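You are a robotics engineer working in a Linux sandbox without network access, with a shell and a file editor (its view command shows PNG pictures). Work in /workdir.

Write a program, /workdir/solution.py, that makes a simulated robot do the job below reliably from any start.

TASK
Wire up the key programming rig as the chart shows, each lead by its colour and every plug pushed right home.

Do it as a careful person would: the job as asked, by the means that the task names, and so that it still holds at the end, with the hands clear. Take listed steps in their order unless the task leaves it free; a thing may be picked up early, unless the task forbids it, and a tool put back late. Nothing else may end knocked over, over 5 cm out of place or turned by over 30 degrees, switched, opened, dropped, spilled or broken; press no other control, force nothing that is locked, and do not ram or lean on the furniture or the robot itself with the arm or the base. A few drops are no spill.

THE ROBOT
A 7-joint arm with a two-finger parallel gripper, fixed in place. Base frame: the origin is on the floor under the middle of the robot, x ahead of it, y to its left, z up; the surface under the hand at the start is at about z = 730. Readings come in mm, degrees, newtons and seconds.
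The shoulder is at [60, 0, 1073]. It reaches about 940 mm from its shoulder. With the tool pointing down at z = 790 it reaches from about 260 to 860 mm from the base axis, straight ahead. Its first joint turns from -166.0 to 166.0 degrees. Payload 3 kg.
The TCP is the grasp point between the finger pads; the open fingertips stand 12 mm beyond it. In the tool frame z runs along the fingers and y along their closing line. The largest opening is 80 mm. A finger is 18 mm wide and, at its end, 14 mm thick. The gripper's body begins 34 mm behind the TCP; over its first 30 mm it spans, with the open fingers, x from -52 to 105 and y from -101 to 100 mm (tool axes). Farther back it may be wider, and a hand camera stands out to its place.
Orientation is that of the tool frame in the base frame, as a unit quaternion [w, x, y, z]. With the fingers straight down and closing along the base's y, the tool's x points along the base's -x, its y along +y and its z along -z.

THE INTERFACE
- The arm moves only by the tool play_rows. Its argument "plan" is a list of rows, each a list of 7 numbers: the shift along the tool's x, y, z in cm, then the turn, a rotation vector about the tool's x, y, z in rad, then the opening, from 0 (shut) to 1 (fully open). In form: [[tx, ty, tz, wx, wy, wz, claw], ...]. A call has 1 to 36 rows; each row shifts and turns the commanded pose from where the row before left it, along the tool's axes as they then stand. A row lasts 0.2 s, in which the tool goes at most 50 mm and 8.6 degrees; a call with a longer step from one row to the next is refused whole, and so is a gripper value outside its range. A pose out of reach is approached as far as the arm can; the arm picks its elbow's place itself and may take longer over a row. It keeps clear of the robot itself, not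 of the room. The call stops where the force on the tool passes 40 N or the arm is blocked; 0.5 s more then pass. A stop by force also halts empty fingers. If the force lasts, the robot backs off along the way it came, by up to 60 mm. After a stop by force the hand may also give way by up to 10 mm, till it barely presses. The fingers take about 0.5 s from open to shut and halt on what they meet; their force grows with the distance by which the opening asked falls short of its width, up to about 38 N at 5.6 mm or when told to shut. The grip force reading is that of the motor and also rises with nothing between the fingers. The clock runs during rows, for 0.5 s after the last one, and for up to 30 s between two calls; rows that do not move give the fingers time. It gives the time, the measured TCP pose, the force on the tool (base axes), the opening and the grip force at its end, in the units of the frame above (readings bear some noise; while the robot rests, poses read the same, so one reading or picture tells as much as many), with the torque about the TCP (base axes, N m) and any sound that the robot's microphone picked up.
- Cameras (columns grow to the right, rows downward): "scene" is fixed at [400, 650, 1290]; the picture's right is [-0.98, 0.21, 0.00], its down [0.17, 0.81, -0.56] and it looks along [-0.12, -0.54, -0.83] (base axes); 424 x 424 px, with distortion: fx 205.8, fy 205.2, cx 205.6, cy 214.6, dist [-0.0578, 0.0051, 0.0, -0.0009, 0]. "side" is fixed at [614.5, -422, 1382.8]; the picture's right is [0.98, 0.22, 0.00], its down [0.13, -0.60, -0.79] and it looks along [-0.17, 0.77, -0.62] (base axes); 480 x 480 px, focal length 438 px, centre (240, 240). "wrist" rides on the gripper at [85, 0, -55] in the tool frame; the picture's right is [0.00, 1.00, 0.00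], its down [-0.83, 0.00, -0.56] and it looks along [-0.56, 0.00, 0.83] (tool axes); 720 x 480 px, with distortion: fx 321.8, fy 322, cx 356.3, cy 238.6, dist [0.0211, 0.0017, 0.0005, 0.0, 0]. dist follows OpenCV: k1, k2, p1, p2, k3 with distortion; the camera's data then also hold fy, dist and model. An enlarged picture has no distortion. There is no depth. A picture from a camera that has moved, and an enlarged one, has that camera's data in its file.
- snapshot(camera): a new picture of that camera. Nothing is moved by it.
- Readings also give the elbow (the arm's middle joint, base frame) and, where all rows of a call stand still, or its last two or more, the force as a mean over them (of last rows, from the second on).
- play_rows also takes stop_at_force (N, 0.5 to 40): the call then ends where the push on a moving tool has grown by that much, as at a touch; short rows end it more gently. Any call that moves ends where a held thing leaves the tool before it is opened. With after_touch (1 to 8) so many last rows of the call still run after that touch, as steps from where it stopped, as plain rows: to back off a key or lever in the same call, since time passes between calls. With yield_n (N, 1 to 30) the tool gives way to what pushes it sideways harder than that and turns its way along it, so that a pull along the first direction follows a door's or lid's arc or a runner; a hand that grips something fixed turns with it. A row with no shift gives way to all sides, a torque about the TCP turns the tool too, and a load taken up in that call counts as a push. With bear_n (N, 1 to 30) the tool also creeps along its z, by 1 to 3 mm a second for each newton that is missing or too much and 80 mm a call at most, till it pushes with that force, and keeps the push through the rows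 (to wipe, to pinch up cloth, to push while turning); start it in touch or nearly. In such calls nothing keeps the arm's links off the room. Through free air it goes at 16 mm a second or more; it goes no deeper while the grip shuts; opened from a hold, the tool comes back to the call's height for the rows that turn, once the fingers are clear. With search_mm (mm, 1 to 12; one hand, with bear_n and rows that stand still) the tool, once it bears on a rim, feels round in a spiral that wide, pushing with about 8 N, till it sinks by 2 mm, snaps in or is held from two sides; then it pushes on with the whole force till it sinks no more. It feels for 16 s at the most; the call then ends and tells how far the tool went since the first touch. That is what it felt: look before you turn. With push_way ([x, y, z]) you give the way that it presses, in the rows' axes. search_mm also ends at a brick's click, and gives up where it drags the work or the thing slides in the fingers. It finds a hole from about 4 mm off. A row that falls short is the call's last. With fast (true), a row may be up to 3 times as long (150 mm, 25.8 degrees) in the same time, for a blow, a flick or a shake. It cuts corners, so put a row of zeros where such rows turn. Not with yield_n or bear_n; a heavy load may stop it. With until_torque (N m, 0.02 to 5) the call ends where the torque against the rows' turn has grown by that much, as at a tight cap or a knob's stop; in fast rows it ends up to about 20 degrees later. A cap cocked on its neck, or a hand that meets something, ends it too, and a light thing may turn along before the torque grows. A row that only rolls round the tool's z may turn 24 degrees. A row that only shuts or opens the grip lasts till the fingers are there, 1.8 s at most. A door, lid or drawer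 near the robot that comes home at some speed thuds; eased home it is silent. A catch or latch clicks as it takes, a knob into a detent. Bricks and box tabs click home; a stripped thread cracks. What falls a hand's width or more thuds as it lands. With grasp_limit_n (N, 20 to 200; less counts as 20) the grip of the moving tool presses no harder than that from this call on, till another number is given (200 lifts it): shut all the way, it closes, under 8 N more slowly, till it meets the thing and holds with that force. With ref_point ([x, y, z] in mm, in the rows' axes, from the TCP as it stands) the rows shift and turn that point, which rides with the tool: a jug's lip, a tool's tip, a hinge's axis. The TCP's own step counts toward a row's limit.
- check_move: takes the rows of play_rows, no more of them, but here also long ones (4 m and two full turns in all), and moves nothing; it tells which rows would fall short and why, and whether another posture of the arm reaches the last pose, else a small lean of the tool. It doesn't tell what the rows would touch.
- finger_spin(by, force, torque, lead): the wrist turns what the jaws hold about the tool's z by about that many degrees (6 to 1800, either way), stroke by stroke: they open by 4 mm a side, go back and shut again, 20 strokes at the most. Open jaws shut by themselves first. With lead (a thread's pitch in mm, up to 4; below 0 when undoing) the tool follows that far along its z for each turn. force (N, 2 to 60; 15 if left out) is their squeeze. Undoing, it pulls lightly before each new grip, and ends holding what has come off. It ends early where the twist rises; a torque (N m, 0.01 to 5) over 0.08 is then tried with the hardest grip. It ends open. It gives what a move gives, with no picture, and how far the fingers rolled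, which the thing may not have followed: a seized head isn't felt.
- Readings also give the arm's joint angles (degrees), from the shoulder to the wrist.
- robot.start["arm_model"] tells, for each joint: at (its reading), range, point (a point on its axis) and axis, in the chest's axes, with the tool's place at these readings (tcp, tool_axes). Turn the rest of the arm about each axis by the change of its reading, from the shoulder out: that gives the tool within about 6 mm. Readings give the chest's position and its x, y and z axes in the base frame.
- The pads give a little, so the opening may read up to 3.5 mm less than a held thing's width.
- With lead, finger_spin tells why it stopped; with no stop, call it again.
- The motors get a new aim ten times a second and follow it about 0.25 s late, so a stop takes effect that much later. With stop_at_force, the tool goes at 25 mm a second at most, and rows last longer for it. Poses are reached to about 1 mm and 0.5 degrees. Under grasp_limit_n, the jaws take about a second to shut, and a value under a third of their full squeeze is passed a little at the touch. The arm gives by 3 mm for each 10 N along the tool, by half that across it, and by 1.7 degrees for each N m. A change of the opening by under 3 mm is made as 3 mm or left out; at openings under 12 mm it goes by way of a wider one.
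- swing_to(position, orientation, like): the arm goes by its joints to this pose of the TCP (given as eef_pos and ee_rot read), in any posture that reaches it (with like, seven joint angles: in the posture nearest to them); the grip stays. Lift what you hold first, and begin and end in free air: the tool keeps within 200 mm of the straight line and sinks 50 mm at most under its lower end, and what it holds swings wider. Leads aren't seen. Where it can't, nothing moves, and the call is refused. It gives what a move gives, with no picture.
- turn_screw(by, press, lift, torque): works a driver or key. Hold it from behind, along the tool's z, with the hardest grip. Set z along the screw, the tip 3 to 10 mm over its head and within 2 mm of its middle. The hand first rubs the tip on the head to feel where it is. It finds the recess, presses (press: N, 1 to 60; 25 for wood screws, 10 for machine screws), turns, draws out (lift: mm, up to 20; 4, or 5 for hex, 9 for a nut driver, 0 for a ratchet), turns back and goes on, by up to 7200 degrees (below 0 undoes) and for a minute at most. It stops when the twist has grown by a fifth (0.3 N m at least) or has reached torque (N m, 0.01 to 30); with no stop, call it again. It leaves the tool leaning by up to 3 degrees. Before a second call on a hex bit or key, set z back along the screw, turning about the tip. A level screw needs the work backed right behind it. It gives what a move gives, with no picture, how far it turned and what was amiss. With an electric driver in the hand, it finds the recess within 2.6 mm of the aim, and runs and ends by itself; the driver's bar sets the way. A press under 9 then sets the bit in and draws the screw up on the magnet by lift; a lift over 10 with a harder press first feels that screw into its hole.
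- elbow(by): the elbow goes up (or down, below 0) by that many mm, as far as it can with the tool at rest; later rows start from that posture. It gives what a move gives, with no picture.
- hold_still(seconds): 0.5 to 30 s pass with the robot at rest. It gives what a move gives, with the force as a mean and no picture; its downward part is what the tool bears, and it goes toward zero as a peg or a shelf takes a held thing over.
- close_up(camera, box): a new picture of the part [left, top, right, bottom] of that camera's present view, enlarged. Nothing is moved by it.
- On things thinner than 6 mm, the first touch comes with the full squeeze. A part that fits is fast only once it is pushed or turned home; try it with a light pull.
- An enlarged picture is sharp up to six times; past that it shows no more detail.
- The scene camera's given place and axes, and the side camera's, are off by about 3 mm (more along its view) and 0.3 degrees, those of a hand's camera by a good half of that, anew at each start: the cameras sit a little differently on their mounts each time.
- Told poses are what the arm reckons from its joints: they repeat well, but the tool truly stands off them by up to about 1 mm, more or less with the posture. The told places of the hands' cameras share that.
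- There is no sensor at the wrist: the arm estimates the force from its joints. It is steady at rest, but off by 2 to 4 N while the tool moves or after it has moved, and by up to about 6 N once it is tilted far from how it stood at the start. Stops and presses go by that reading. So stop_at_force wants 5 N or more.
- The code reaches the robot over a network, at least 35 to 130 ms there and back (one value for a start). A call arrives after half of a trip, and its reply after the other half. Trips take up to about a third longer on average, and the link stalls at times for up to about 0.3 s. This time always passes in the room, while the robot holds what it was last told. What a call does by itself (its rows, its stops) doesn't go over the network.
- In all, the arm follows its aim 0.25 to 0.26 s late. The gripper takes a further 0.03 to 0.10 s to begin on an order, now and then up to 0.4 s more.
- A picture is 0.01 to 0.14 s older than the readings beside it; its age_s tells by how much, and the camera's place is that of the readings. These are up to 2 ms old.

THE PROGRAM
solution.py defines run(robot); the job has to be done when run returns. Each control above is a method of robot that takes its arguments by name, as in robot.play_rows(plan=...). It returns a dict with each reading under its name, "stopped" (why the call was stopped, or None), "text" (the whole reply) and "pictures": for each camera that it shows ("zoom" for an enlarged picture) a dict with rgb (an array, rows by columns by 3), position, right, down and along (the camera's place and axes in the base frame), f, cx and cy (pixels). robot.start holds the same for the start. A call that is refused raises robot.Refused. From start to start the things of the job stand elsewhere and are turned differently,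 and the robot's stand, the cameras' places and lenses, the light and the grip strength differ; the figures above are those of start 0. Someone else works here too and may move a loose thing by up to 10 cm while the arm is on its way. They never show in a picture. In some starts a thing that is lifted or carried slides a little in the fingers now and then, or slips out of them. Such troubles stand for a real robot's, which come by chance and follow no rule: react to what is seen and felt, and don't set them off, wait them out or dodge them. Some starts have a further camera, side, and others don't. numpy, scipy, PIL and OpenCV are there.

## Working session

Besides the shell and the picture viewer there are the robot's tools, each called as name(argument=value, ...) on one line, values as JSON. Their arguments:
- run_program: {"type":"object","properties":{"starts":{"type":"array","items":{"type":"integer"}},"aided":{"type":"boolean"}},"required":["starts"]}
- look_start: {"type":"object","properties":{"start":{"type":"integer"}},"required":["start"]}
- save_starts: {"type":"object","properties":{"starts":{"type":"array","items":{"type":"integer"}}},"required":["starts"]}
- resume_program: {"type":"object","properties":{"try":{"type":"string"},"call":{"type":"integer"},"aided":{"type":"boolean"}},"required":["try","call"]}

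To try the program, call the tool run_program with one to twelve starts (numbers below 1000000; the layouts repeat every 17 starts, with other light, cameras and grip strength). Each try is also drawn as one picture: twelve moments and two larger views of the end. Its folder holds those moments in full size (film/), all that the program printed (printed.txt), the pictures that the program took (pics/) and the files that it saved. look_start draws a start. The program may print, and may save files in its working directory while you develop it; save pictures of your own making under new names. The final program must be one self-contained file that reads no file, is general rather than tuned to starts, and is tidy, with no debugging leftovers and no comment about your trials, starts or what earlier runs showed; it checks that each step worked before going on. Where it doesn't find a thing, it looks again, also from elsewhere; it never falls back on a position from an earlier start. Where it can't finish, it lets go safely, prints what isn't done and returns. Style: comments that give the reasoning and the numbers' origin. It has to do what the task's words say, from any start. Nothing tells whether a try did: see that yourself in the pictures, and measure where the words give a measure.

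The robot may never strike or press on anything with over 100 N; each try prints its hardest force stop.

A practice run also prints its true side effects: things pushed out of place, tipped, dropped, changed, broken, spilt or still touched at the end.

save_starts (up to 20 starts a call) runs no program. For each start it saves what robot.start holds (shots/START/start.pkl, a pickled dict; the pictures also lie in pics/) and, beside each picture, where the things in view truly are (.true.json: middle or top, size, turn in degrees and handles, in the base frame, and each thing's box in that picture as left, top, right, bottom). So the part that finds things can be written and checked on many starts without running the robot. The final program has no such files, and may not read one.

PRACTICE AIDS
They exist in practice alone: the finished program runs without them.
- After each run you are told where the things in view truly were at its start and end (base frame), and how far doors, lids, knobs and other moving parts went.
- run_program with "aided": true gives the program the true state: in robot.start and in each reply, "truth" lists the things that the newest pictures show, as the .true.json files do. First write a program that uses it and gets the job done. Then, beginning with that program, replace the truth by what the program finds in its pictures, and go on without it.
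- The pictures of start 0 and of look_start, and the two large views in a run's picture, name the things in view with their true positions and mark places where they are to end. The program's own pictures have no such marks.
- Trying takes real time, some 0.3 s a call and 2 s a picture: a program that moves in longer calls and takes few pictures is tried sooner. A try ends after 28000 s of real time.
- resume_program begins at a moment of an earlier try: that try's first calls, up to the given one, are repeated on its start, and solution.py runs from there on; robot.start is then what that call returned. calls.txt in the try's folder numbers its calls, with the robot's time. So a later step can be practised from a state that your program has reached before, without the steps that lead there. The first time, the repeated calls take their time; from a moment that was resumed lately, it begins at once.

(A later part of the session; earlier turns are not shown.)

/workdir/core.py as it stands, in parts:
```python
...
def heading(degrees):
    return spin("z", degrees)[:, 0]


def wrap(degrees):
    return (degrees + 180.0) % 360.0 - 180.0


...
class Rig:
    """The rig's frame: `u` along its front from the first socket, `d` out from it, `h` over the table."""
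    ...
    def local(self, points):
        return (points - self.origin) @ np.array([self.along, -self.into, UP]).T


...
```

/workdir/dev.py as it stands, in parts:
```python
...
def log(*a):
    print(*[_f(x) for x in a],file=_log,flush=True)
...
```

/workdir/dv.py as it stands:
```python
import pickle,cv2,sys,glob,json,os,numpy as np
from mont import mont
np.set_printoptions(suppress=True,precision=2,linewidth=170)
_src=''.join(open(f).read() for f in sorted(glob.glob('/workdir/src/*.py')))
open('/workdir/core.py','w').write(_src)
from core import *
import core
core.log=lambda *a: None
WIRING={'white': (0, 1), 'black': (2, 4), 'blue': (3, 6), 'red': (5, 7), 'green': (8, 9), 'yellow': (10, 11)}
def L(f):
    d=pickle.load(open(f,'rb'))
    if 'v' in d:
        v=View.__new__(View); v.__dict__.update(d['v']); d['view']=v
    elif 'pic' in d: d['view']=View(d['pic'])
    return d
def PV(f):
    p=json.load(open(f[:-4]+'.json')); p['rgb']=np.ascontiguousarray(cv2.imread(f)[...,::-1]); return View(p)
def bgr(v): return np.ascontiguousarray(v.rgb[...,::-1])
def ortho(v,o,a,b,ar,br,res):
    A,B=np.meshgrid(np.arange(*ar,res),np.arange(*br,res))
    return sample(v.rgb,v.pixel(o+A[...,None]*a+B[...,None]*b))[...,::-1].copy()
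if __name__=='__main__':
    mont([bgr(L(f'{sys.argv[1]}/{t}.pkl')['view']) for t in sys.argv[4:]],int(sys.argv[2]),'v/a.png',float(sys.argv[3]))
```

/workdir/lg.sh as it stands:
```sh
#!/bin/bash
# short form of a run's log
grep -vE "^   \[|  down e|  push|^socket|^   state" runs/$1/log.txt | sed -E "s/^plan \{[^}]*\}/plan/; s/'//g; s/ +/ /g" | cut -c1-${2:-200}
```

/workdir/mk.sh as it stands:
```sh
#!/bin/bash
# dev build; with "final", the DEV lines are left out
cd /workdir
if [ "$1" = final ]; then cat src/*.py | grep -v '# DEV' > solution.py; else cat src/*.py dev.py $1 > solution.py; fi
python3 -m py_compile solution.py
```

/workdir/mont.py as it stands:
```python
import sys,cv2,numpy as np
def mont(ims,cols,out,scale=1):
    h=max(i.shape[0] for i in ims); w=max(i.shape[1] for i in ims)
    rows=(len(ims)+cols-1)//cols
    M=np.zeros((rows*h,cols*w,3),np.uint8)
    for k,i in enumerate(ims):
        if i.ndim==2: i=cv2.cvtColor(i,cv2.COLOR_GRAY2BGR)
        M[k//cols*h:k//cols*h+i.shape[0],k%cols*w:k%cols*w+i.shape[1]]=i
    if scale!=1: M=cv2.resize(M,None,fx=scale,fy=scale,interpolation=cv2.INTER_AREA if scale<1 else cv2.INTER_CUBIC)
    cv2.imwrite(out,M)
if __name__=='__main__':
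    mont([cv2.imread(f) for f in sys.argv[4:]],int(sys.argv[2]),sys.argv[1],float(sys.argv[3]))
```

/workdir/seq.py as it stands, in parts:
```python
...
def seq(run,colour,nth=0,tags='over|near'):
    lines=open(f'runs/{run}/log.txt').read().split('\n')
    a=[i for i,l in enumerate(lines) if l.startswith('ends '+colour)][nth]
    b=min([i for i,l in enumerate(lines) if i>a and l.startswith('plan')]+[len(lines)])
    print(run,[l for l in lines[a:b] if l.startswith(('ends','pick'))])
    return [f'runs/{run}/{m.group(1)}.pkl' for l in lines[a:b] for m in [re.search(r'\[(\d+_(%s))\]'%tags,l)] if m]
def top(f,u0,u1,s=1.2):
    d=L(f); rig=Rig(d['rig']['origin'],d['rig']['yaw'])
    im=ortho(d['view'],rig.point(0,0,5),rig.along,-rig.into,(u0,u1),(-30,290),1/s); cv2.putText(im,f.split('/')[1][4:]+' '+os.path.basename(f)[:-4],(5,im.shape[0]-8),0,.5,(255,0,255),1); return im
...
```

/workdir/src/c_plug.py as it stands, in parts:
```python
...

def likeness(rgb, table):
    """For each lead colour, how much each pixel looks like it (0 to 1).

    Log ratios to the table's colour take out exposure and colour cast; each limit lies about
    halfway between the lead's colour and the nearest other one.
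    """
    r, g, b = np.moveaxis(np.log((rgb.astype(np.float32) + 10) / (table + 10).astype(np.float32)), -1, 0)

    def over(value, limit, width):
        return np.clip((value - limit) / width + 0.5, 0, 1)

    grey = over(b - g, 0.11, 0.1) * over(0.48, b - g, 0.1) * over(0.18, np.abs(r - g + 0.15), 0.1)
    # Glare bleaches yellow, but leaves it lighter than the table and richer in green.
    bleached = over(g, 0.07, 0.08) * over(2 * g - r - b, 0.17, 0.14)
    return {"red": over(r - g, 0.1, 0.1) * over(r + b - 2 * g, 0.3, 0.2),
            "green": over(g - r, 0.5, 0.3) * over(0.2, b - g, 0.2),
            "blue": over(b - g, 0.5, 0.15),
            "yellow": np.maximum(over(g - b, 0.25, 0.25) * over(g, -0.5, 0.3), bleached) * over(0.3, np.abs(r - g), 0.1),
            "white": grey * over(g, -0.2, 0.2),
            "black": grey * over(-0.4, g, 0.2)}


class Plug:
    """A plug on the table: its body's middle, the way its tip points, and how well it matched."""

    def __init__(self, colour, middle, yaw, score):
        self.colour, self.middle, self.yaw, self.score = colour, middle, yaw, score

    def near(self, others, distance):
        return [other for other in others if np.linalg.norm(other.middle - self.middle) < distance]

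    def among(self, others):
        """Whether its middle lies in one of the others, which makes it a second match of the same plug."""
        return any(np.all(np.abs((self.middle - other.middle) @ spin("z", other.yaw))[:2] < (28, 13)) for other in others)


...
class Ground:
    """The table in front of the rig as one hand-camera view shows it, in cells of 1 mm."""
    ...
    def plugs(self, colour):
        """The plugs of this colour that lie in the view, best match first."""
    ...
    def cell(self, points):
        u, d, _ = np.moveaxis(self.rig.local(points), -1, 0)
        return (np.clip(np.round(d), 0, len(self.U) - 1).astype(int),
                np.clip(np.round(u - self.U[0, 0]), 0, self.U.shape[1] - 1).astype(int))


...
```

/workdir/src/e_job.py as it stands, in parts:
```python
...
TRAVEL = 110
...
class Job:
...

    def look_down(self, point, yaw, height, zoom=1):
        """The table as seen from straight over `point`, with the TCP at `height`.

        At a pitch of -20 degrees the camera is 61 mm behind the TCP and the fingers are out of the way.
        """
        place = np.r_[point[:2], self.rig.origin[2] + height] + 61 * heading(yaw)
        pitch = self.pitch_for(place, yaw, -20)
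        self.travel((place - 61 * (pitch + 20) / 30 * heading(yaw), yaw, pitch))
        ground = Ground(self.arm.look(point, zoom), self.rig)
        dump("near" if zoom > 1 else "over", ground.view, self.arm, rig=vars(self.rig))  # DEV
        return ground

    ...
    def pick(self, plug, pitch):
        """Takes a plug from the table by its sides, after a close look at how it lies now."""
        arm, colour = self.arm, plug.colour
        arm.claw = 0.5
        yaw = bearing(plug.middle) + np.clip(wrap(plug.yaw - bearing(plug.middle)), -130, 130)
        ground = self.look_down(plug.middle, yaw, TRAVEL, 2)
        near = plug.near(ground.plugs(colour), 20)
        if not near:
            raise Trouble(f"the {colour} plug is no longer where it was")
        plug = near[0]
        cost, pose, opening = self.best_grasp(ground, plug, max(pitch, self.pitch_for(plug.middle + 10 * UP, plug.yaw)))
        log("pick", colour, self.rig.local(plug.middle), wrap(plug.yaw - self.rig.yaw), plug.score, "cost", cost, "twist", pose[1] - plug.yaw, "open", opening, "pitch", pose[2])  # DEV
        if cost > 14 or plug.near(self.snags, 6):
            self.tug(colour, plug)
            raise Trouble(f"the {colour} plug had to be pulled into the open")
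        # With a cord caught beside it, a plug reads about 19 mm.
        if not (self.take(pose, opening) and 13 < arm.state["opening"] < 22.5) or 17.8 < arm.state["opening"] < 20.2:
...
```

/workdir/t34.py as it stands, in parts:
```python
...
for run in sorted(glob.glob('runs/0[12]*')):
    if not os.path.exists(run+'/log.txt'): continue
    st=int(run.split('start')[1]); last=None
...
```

View /workdir/v/a.png

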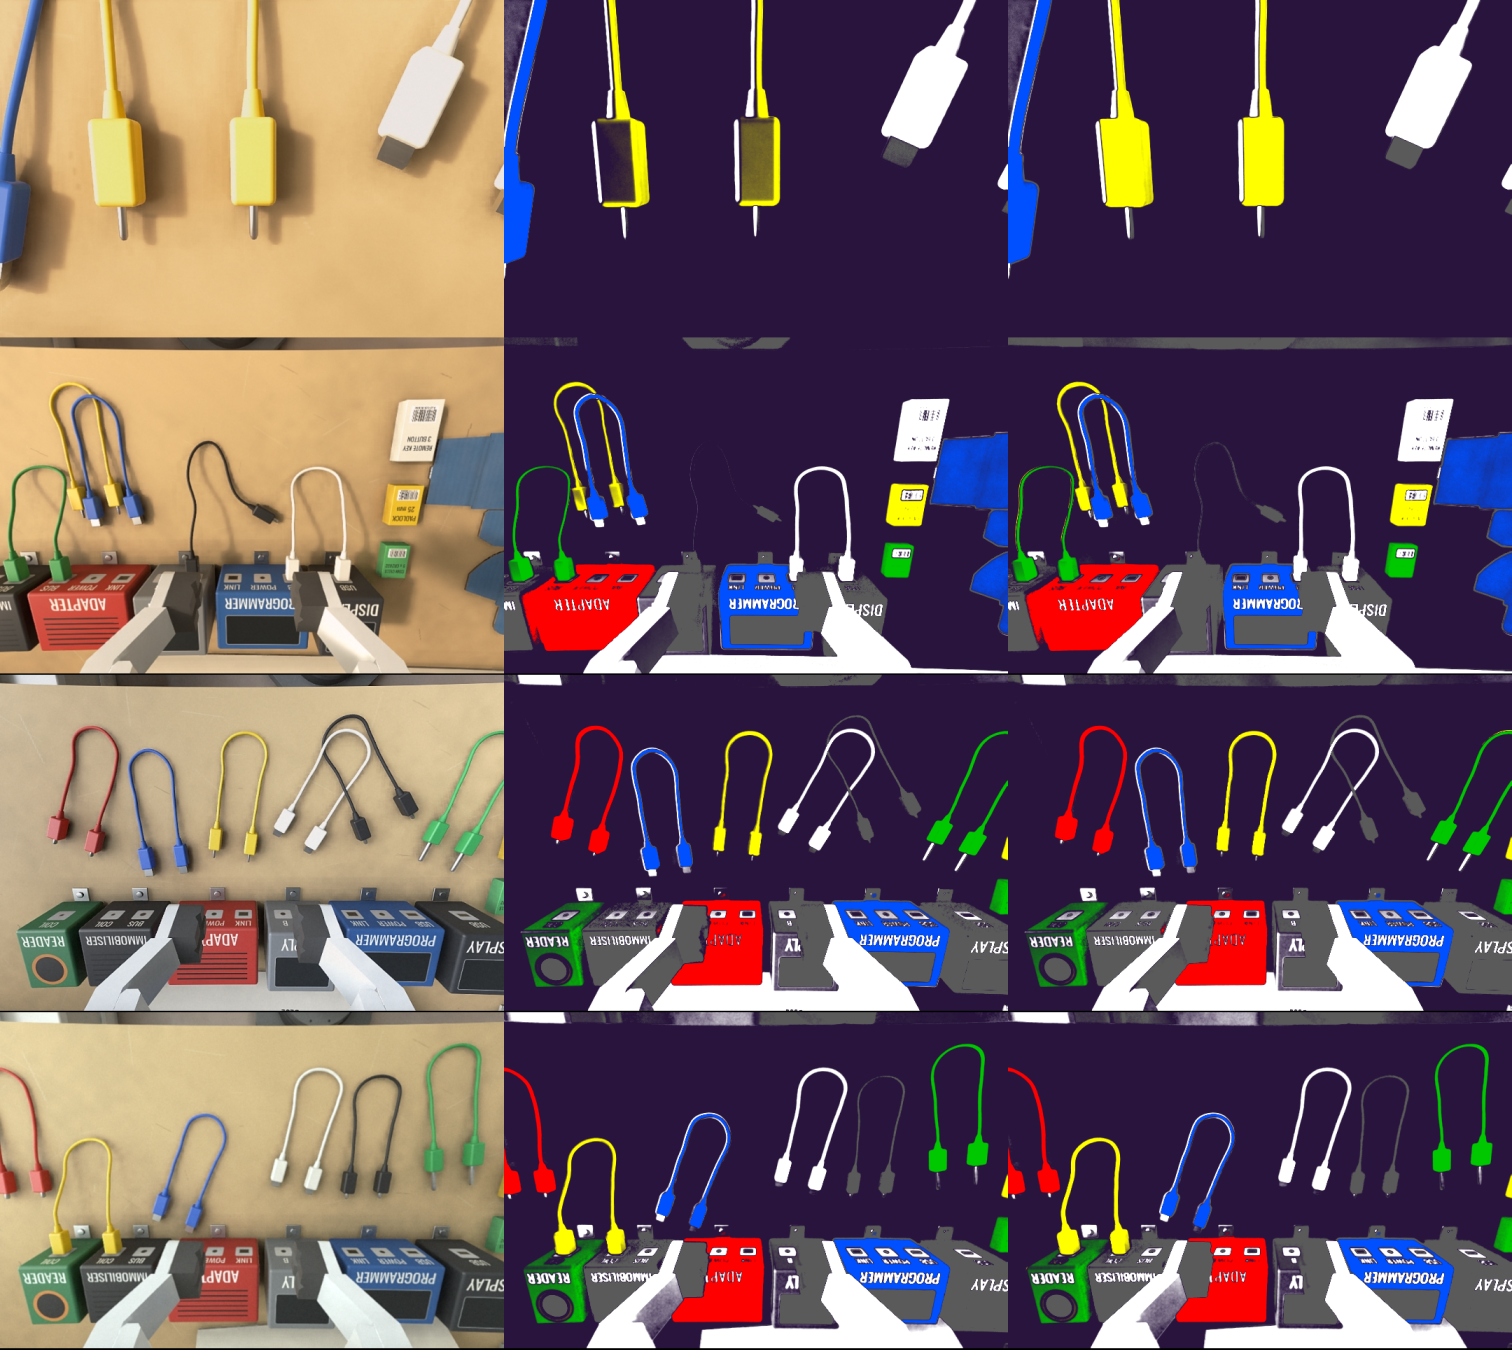

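```bash
cd /workdir && cat > t36.py <<'E'
from dv import *
from multiprocessing import Pool
new=core.likeness; ns=dict(np=np); exec(open('old_like.txt').read(),ns); old=ns['likeness']
def one(f):
    d=L(f); v=d['view']; rig=Rig(d['rig']['origin'],d['rig']['yaw']); R=[]
    for fn in (old,new):
        core.likeness=fn; g=Ground(v,rig); R.append([p for c in ('black','yellow') for p in g.plugs(c) if rig.local(p.middle)[1]>25])
    out=[]
    for a,b,n in ((R[0],R[1],'old'),(R[1],R[0],'new')):
        for p in a:
            if not any(q.colour==p.colour and np.linalg.norm(q.middle-p.middle)<3 and abs(wrap(q.yaw-p.yaw))<8 for q in b):
                out.append(f'{n} {p.colour[:3]} {rig.local(p.middle)[:2].round()} {wrap(p.yaw-rig.yaw):.0f} s{p.score:.2f}')
    return f,out,len(R[1])
if __name__=='__main__':
    fs=sorted(glob.glob('runs/025*/*over.pkl')+glob.glob('runs/025*/*near.pkl')+glob.glob('runs/017_start[67]/*over.pkl')+glob.glob('runs/017_start[67]/*near.pkl')+glob.glob('runs/014_start3/*over.pkl')+glob.glob('runs/014_start3/*near.pkl'))
    fs=[f for f in fs if 'start9' not in f or int(f.split('/')[-1][:3])<12 or int(f.split('/')[-1][:3])>88]
    n=0
    for f,out,k in Pool(2).map(one,fs):
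        n+=k
        if out: print(f[5:-4],out)
    print(len(fs),n)
E
time python3 t36.py | sed -E "s/ +/ /g; s/'//g" | tail -50
```

```text
025_start12/027_over [old bla [106. 69.] 21 s0.76, new bla [107. 73.] 21 s0.86]
025_start12/028_near [new yel [512. 30.] -3 s0.56]
025_start12/035_over [old bla [107. 68.] 20 s0.73, new bla [108. 72.] 21 s0.86]
025_start12/036_near [new yel [-80. 82.] 3 s0.61]
025_start12/058_near [old yel [-83. 120.] -76 s0.52]
025_start12/063_over [old bla [156. 49.] 20 s0.75, new bla [157. 53.] 21 s0.82]
025_start2/002_over [old yel [351. 95.] -31 s0.52, new yel [361. 78.] -28 s0.77]
025_start2/004_over [old yel [305. 53.] -19 s0.65, new yel [310. 55.] -27 s0.80]
025_start2/012_over [old yel [355. 90.] -32 s0.51, new yel [361. 77.] -28 s0.74]
025_start2/013_near [old yel [353. 91.] 172 s0.54, new yel [358. 79.] -28 s1.00]
025_start2/035_over [old bla [109. 63.] -11 s0.86, new bla [108. 67.] -11 s0.97]
025_start2/042_over [old bla [108. 66.] 20 s0.78, new bla [111. 71.] -178 s0.81]
025_start2/051_near [old bla [164. 79.] -173 s0.52, new bla [165. 84.] -170 s0.61]
025_start4/050_over [old bla [111. 88.] 13 s0.56, new bla [114. 99.] -167 s0.65]
025_start5/002_over [old bla [ 89. 119.] 28 s0.86, old yel [309. 120.] 2 s0.81, new bla [ 90. 123.] 29 s0.95, new yel [312. 119.] -1 s0.95]
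025_start5/012_over [old yel [588. 97.] 1 s0.73, new yel [592. 97.] -5 s0.90]
025_start5/013_over [old bla [ 89. 118.] 28 s0.85, new bla [ 91. 122.] 29 s0.96]
025_start5/021_over [old yel [588. 98.] 1 s0.74, new yel [592. 97.] -5 s0.90]
025_start5/022_over [old bla [ 89. 119.] 28 s0.85, new bla [ 91. 122.] 29 s0.93]
025_start5/023_near [old yel [-104. 95.] 66 s0.59, old yel [-103. 79.] 111 s0.50, new yel [-97. 93.] 89 s0.52]
025_start5/036_over [old yel [588. 97.] 1 s0.75, new yel [592. 96.] -5 s0.88]
025_start5/037_over [old bla [ 89. 119.] 28 s0.86, new bla [ 91. 122.] 29 s0.93]
025_start5/044_over [old bla [ 90. 120.] 28 s0.85, new bla [ 91. 123.] 29 s0.95]
025_start5/051_over [old yel [589. 97.] 0 s0.73, new yel [593. 96.] -5 s0.90]
025_start5/065_over [old yel [588. 97.] 1 s0.74, new yel [592. 96.] -5 s0.92]
025_start5/072_over [new yel [585. 99.] 165 s0.59]
025_start5/079_over [old yel [588. 97.] 1 s0.73, new yel [592. 96.] -5 s0.91]
025_start5/094_over [old yel [588. 98.] 2 s0.75, new yel [592. 96.] -5 s0.87]
025_start5/096_near [old yel [586. 96.] -5 s1.00, new yel [588. 99.] -6 s1.00]
025_start8/002_over [old bla [110. 70.] 15 s0.84, old bla [161. 57.] 14 s0.80, new bla [111. 74.] 14 s0.89, new bla [163. 60.] 12 s0.87]
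025_start8/005_near [old yel [355. 140.] 28 s1.00, new yel [359. 141.] 27 s1.00]
025_start8/009_near [old yel [715. 146.] -36 s1.00, new yel [714. 149.] -37 s1.00]
025_start8/013_over [old bla [110. 70.] 14 s0.86, old bla [162. 56.] 12 s0.80, new bla [112. 74.] 14 s0.91, new bla [163. 60.] 12 s0.88]
025_start8/021_over [old bla [110. 70.] 15 s0.83, new bla [112. 75.] 14 s0.88]
025_start8/022_near [old yel [-79. 83.] 5 s0.72]
025_start8/028_over [old bla [114. 73.] 7 s0.72, new bla [112. 66.] 21 s0.70]
025_start8/036_over [old bla [110. 70.] 14 s0.85, old bla [161. 56.] 14 s0.81, new bla [163. 61.] 13 s0.89, new bla [112. 74.] 14 s0.89]
025_start8/043_over [old bla [110. 70.] 15 s0.86, old bla [161. 57.] 14 s0.83, new bla [111. 74.] 15 s0.89, new bla [162. 60.] 13 s0.87]
025_start8/049_over [old bla [110. 70.] 15 s0.85, old bla [161. 56.] 13 s0.82, new bla [111. 74.] 15 s0.89, new bla [163. 60.] 12 s0.88]
025_start8/052_near [old bla [107. 75.] 17 s0.98, new bla [110. 75.] 14 s0.99]
025_start8/080_near [old yel [683. 98.] 7 s0.90, new yel [687. 98.] 0 s0.96]
025_start9/002_over [old bla [115. 98.] 37 s0.74, old bla [158. 67.] 35 s0.71, old yel [326. 112.] 8 s0.66, old yel [372. 108.] 14 s0.61, new bla [117. 101.] 35 s0.85, new bla [159. 70.] 35 s0.83, new yel [330. 111.] 2 s0.88, new yel [380. 106.] 7 s0.84]
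025_start9/005_near [new yel [376. 106.] 6 s0.99, new yel [324. 113.] 6 s0.99]
025_start9/008_over [old bla [115. 97.] 36 s0.73, old bla [158. 67.] 35 s0.70, old yel [325. 113.] 9 s0.67, old yel [372. 108.] 14 s0.62, new bla [117. 101.] 36 s0.87, new bla [161. 69.] 32 s0.83, new yel [330. 110.] 2 s0.89, new yel [380. 107.] 7 s0.86]
025_start9/009_near [new yel [376. 106.] 6 s1.00, new yel [324. 112.] 5 s0.97]
025_start9/096_over [old bla [114. 86.] -118 s0.71, new bla [110. 84.] 59 s0.82]
025_start9/098_near [old bla [105. 81.] 60 s0.75, new bla [109. 84.] 59 s1.00]
025_start9/099_over [old bla [108. 78.] 52 s0.64, old yel [332. 122.] -1 s0.53, new bla [109. 81.] 59 s0.79, new yel [331. 111.] 1 s0.94]
025_start9/100_over [old bla [104. 82.] 60 s0.79, new bla [107. 84.] 60 s0.95]
543 754
real	1m30.099s
user	2m51.597s
sys	0m6.690s
```

```bash
cd /workdir && cat > t37.py <<'E'
from dv import *
from multiprocessing import Pool
import re
src=open('src/c_plug.py').read(); src=src[src.index('def likeness'):src.index('class Plug:')]
V={}
for lim in (-0.06,-0.04,-0.02,0.0,0.1):
    ns=dict(np=np); exec(src.replace('"black": grey * over(-0.4, g, 0.2)','"black": grey * over(-0.4, g, 0.2) * over(%f, r - g, 0.06)'%lim),ns); V[lim]=ns['likeness']
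def truth(st):
    T=[t for f in glob.glob(f'shots/{st%17}/pics/*.true.json') for t in (lambda j: j if isinstance(j,list) else j.get('things',j.get('truth')))(json.load(open(f))) if t['name']=='black plug']
    return T
def one(a):
    f,T=a
    d=L(f); v=d['view']; rig=Rig(d['rig']['origin'],d['rig']['yaw']); out={}
    for lim,fn in V.items():
        core.likeness=fn; g=Ground(v,rig); P=g.plugs('black'); res=[]
        for c,y in T:
            if not all(g.seen[g.cell(c+x*heading(y))] for x in (-40,0,25)): continue
            q=[p for p in P if np.linalg.norm((p.middle-c)[:2])<15]
            res.append((1,0,0,0) if not q else (0,abs(wrap(q[0].yaw-y))>60,np.linalg.norm((q[0].middle-c)[:2]),q[0].score))
        out[lim]=res
    return out
if __name__=='__main__':
    jobs=[]
    for run in sorted(glob.glob('runs/025*')+glob.glob('runs/017*')+glob.glob('runs/014*')):
        st=int(run.split('start')[1]); tt=truth(st); T={}
        for t in tt: T[tuple(np.round(t.get('centre',t.get('middle')),0))]=(np.array(t.get('centre',t.get('middle')),float),t.get('turn',t.get('yaw',t.get('turned')))+90)
        for l in open(run+'/log.txt'):
            if l.startswith(('ends black','ends white')): break
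            m=re.search(r'\[(\d+_(over|near))\]',l)
            if m: jobs.append((f'{run}/{m[1]}.pkl',list(T.values())))
    R=Pool(2).map(one,jobs)
    for lim in V:
        a=np.array([r for o in R for r in o[lim]],float); ok=a[:,0]==0
        print(lim,'n',len(a),'missed',a[:,0].sum(),'flipped',a[:,1].sum(),'err',np.percentile(a[ok,2],[50,90]),'score',np.percentile(a[ok,3],[5,50]))
E
python3 -c "
import json,glob; j=json.load(open(glob.glob('/workdir/shots/1/pics/*.true.json')[0])); print(str(j)[:600])"; time python3 t37.py
```

```text
{'time_s': 0.0, 'things': [{'name': 'green lead', 'centre': [261.0, 394.0, 734.0], 'corners': [[332.0, 410.0, 737.0], [303.0, 453.0, 737.0], [210.0, 388.0, 732.0], [236.0, 350.0, 732.0]], 'top_z': 738.0, 'box': [280, -4, 401, 150]}, {'name': 'green plug', 'centre': [331.0, 472.0, 737.0], 'size': [17.0, 15.0, 72.0], 'yaw': -56.0, 'tilt': 90, 'foot_top_z': [730.0, 745.0], 'box': [395, 116, 435, 179]}, {'name': 'green plug', 'centre': [360.0, 429.0, 737.0], 'size': [17.0, 15.0, 72.0], 'yaw': -56.0, 'tilt': 90, 'foot_top_z': [730.0, 745.0], 'box': [351, 147, 391, 203]}, {'name': 'black lead', 'cen
-0.06 n 547 missed 110.0 flipped 9.0 err [2.84 6.1 ] score [0.71 0.89]
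-0.04 n 547 missed 110.0 flipped 8.0 err [2.41 5.67] score [0.78 0.93]
-0.02 n 547 missed 111.0 flipped 3.0 err [2.13 5.07] score [0.82 0.95]
0.0 n 547 missed 110.0 flipped 2.0 err [2.1  4.88] score [0.84 0.96]
0.1 n 547 missed 110.0 flipped 2.0 err [2.06 4.8 ] score [0.85 0.96]
real	3m59.562s
user	7m32.581s
sys	0m10.029s
```

```bash
cd /workdir && python3 - <<'E'
p='src/e_job.py'; s=open(p).read()
s=s.replace('''    def look_down(self, point, yaw, height, zoom=1):
        """The table as seen from straight over `point`, with the TCP at `height`.
''','''    def look_down(self, point, yaw, height, zoom=1, aside=0):
        """The table as seen from straight over `point`, or from `aside` of there, with the TCP at `height`.
''')
s=s.replace('''self.rig.origin[2] + height] + 61 * heading(yaw)
''','''self.rig.origin[2] + height] + 61 * heading(yaw) + aside * heading(yaw + 90)
''')
s=s.replace('''        ground = self.look_down(plug.middle, yaw, TRAVEL, 2)
        near = plug.near(ground.plugs(colour), 20)
        if not near:
            raise''','''        # Glare can hide a plug from one side; from 70 mm away the view differs by 20 degrees.
        for aside in (0, 70, -70):
            ground = self.look_down(plug.middle, yaw, TRAVEL, 2, aside)
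            near = plug.near(ground.plugs(colour), 20)
            if near:
                break
        else:
            raise''')
open(p,'w').write(s)
E
for s in 1 4 11; do echo == $s; ./lg.sh 025_start$s 200 | grep -vE "swing e|resync|truth|seated" | grep -B5 -A4 TROUBLE; done
```

```text
== 1
pick blue [356. 96.8 7.6] -4.99 1.0 cost 0.04 twist 0.0 open 27.2 pitch 10
held [-2.2 0. 9.6] 10 -> [-3.5 -0.1 8.3] 5.66 share 0.81
pick blue [225.4 127.1 7.6] -111.99 1.0 cost 1.0 twist -10.0 open 30.64 pitch 10
 top e [ 0.1 0.7 -0.7] F [0.0, -2.5, -6.4] o 14.9 40.8 j [60, 4, -17, 122, 2, 44, -2] []
 leaning e [ 0.1 -0.1 0.4] F [1.1, -0.9, -0.5] o 14.9 40.9 j [52, 24, -24, 144, 122, 28, -74] []
TROUBLE the blue plug had to be turned over
pick blue [275.2 251.5 7.6] 158.01 1.0 cost 12.63 twist -30.0 open 40.25 pitch 10
held [-2.3 0. 10.1] 10 -> [-0.4 -0. 5.5] 23.89 share 0.91
plan 0 [[red, None]]
ends red first 1 goal 350.9 landing 260.9
== 4
ends blue first 0 goal 154.0 landing None
pick blue [303.8 91.7 7.6] 3.02 1.0 cost 0.0 twist 0.0 open 27.2 pitch 10
held [-2.4 -0. 9.2] 10 -> [-2.5 -0.1 9.6] 9.74 share 0.91
pick blue [306.4 97.9 7.6] -57.98 1.0 cost 7.13 twist 20.0 open 31.86 pitch 10
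held [0.2 0. 9.3] 10 -> [ 4.5 -0.2 8.6] 9.88 share 0.94
TROUBLE the blue plug sits too far askew in the fingers
pick blue [310. 83.1 7.6] -18.98 1.0 cost 1.09 twist 10.0 open 30.64 pitch 10
held [-2.2 -0. 9.5] 10 -> [-2.1 0.1 9.9] 9.61 share 0.94
plan 0 [[red, None]]
ends red first 1 goal 350.9 landing 260.9
== 11
pick red [654.8 93.4 7.6] -6.08 1.0 cost 0.0 twist 0.0 open 27.2 pitch 10
held [-2.7 -0. 9.7] 10 -> [-7. -0.3 10.9] 7.97 share 0.8
pick red [255. 154.1 7.6] 57.92 1.0 cost 0.0 twist 0.0 open 27.2 pitch 10
 blocked e [0. 0. 0.] F [-1.4, 0.9, 0.4] o 27.1 0.0 j [24, 30, 13, 136, 15, 11, -83] ["stopped in row 10: the force on the tool changed by as much as was asked; the commanded pose now lies on the rows
 snag e [0. 0. 0.] F [-1.4, 0.9, 0.4] o 27.1 0.0 j [24, 30, 13, 136, 15, 11, -83] ["stopped in row 10: the force on the tool changed by as much as was asked; the commanded pose now lies on the rows li
TROUBLE the fingers did not get hold of the red plug
pick red [251.7 153.1 7.6] 75.92 1.0 cost 2.15 twist 0.0 open 27.2 pitch 10
tug red [284. 160. 5.] 76.26 cost 0.13 from target 1.56
 cord e [ 0.8 -0.4 0.1] F [-1.2, 2.6, -0.6] o 4.8 40.2 j [24, 32, 9, 134, -3, 15, -87] []
TROUBLE the red plug had to be pulled into the open
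pick red [230.1 193.7 7.6] 68.92 1.0 cost 0.0 twist 0.0 open 27.2 pitch 10
held [-2.2 0. 9.8] 10 -> [-1.6 0.2 9.9] 9.7 share 0.95
END [0, 1, 2, 3, 4, 5, 6, 7, 8, 9, 10, 11] {white: 0, blue: 0, black: 0, red: 2, yellow: 0, green: 0} []
```

```bash
cd /workdir && ./lg.sh 025_start1 150 | grep -E "^(plan|ends|pick blue)" | grep -E "blue" | tail -12; grep -A1 "blocked" runs/025_start11/log.txt | head -1 | cut -c1-700; cat > t38.py <<'E'
from seq import *
ims=[]
a=seq('025_start1','blue',0,'over'); b=seq('025_start1','blue',1,'over')
lines=open('runs/025_start1/log.txt').read().split('\n')
fs=sorted(glob.glob('runs/025_start1/*over.pkl'))
for f in [fs[1],a[0],a[2]]+b[:1]+b[2:3]+b[5:6]: ims.append(top(f,100,420))
r=seq('025_start11','red',1,'over|near')
ims+=[top(r[1],100,420),cv2.resize(bgr(L(r[2])['view']),(384,384*2//3))]
mont(ims,4,'v/a.png',1)
E
python3 t38.py >/dev/null
```

```text
plan 26.0 [[blue, 330.0], [green, None], [white, None], [black, None], [blue, None], [red, None]]
ends blue first 0 goal 305.0 landing None
pick blue [391.3 75.8 7.6] -23.99 1.0 cost 8.95 twist 30.0 open 37.25 pitch 10
pick blue [337. 116.9 7.6] -68.99 0.94 cost 1.0 twist 0.0 open 27.2 pitch 10
plan 7.1 [[green, None], [white, None], [black, None], [blue, None], [red, None]]
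plan 0.0 [[white, None], [black, None], [blue, None], [red, None]]
plan 0.0 [[black, None], [blue, None], [red, None]]
plan 0.0 [[blue, None], [red, None]]
ends blue first 0 goal 154.0 landing None
pick blue [356. 96.8 7.6] -4.99 1.0 cost 0.04 twist 0.0 open 27.2 pitch 10
pick blue [225.4 127.1 7.6] -111.99 1.0 cost 1.0 twist -10.0 open 30.64 pitch 10
pick blue [275.2 251.5 7.6] 158.01 1.0 cost 12.63 twist -30.0 open 40.25 pitch 10
   blocked e [0. 0. 0.] F [-1.4, 0.9, 0.4] o 27.1 0.0 j [24, 30, 13, 136, 15, 11, -83] ["stopped in row 10: the force on the tool changed by as much as was asked; the commanded pose now lies on the row's line, as far along as the tool got"]
```

View /workdir/v/a.png

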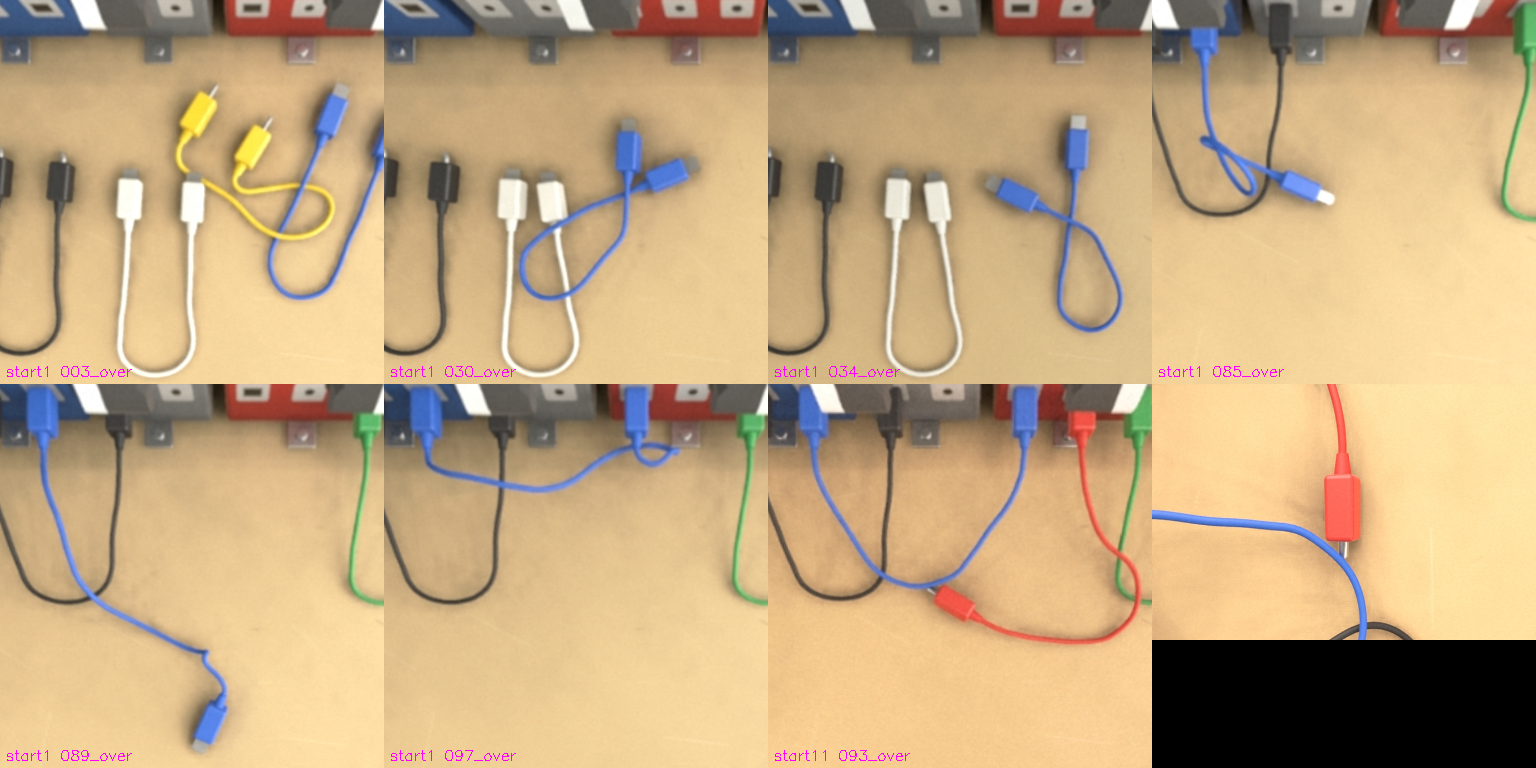

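```bash
cd /workdir && ./mk.sh
```

```text
(no output)
```

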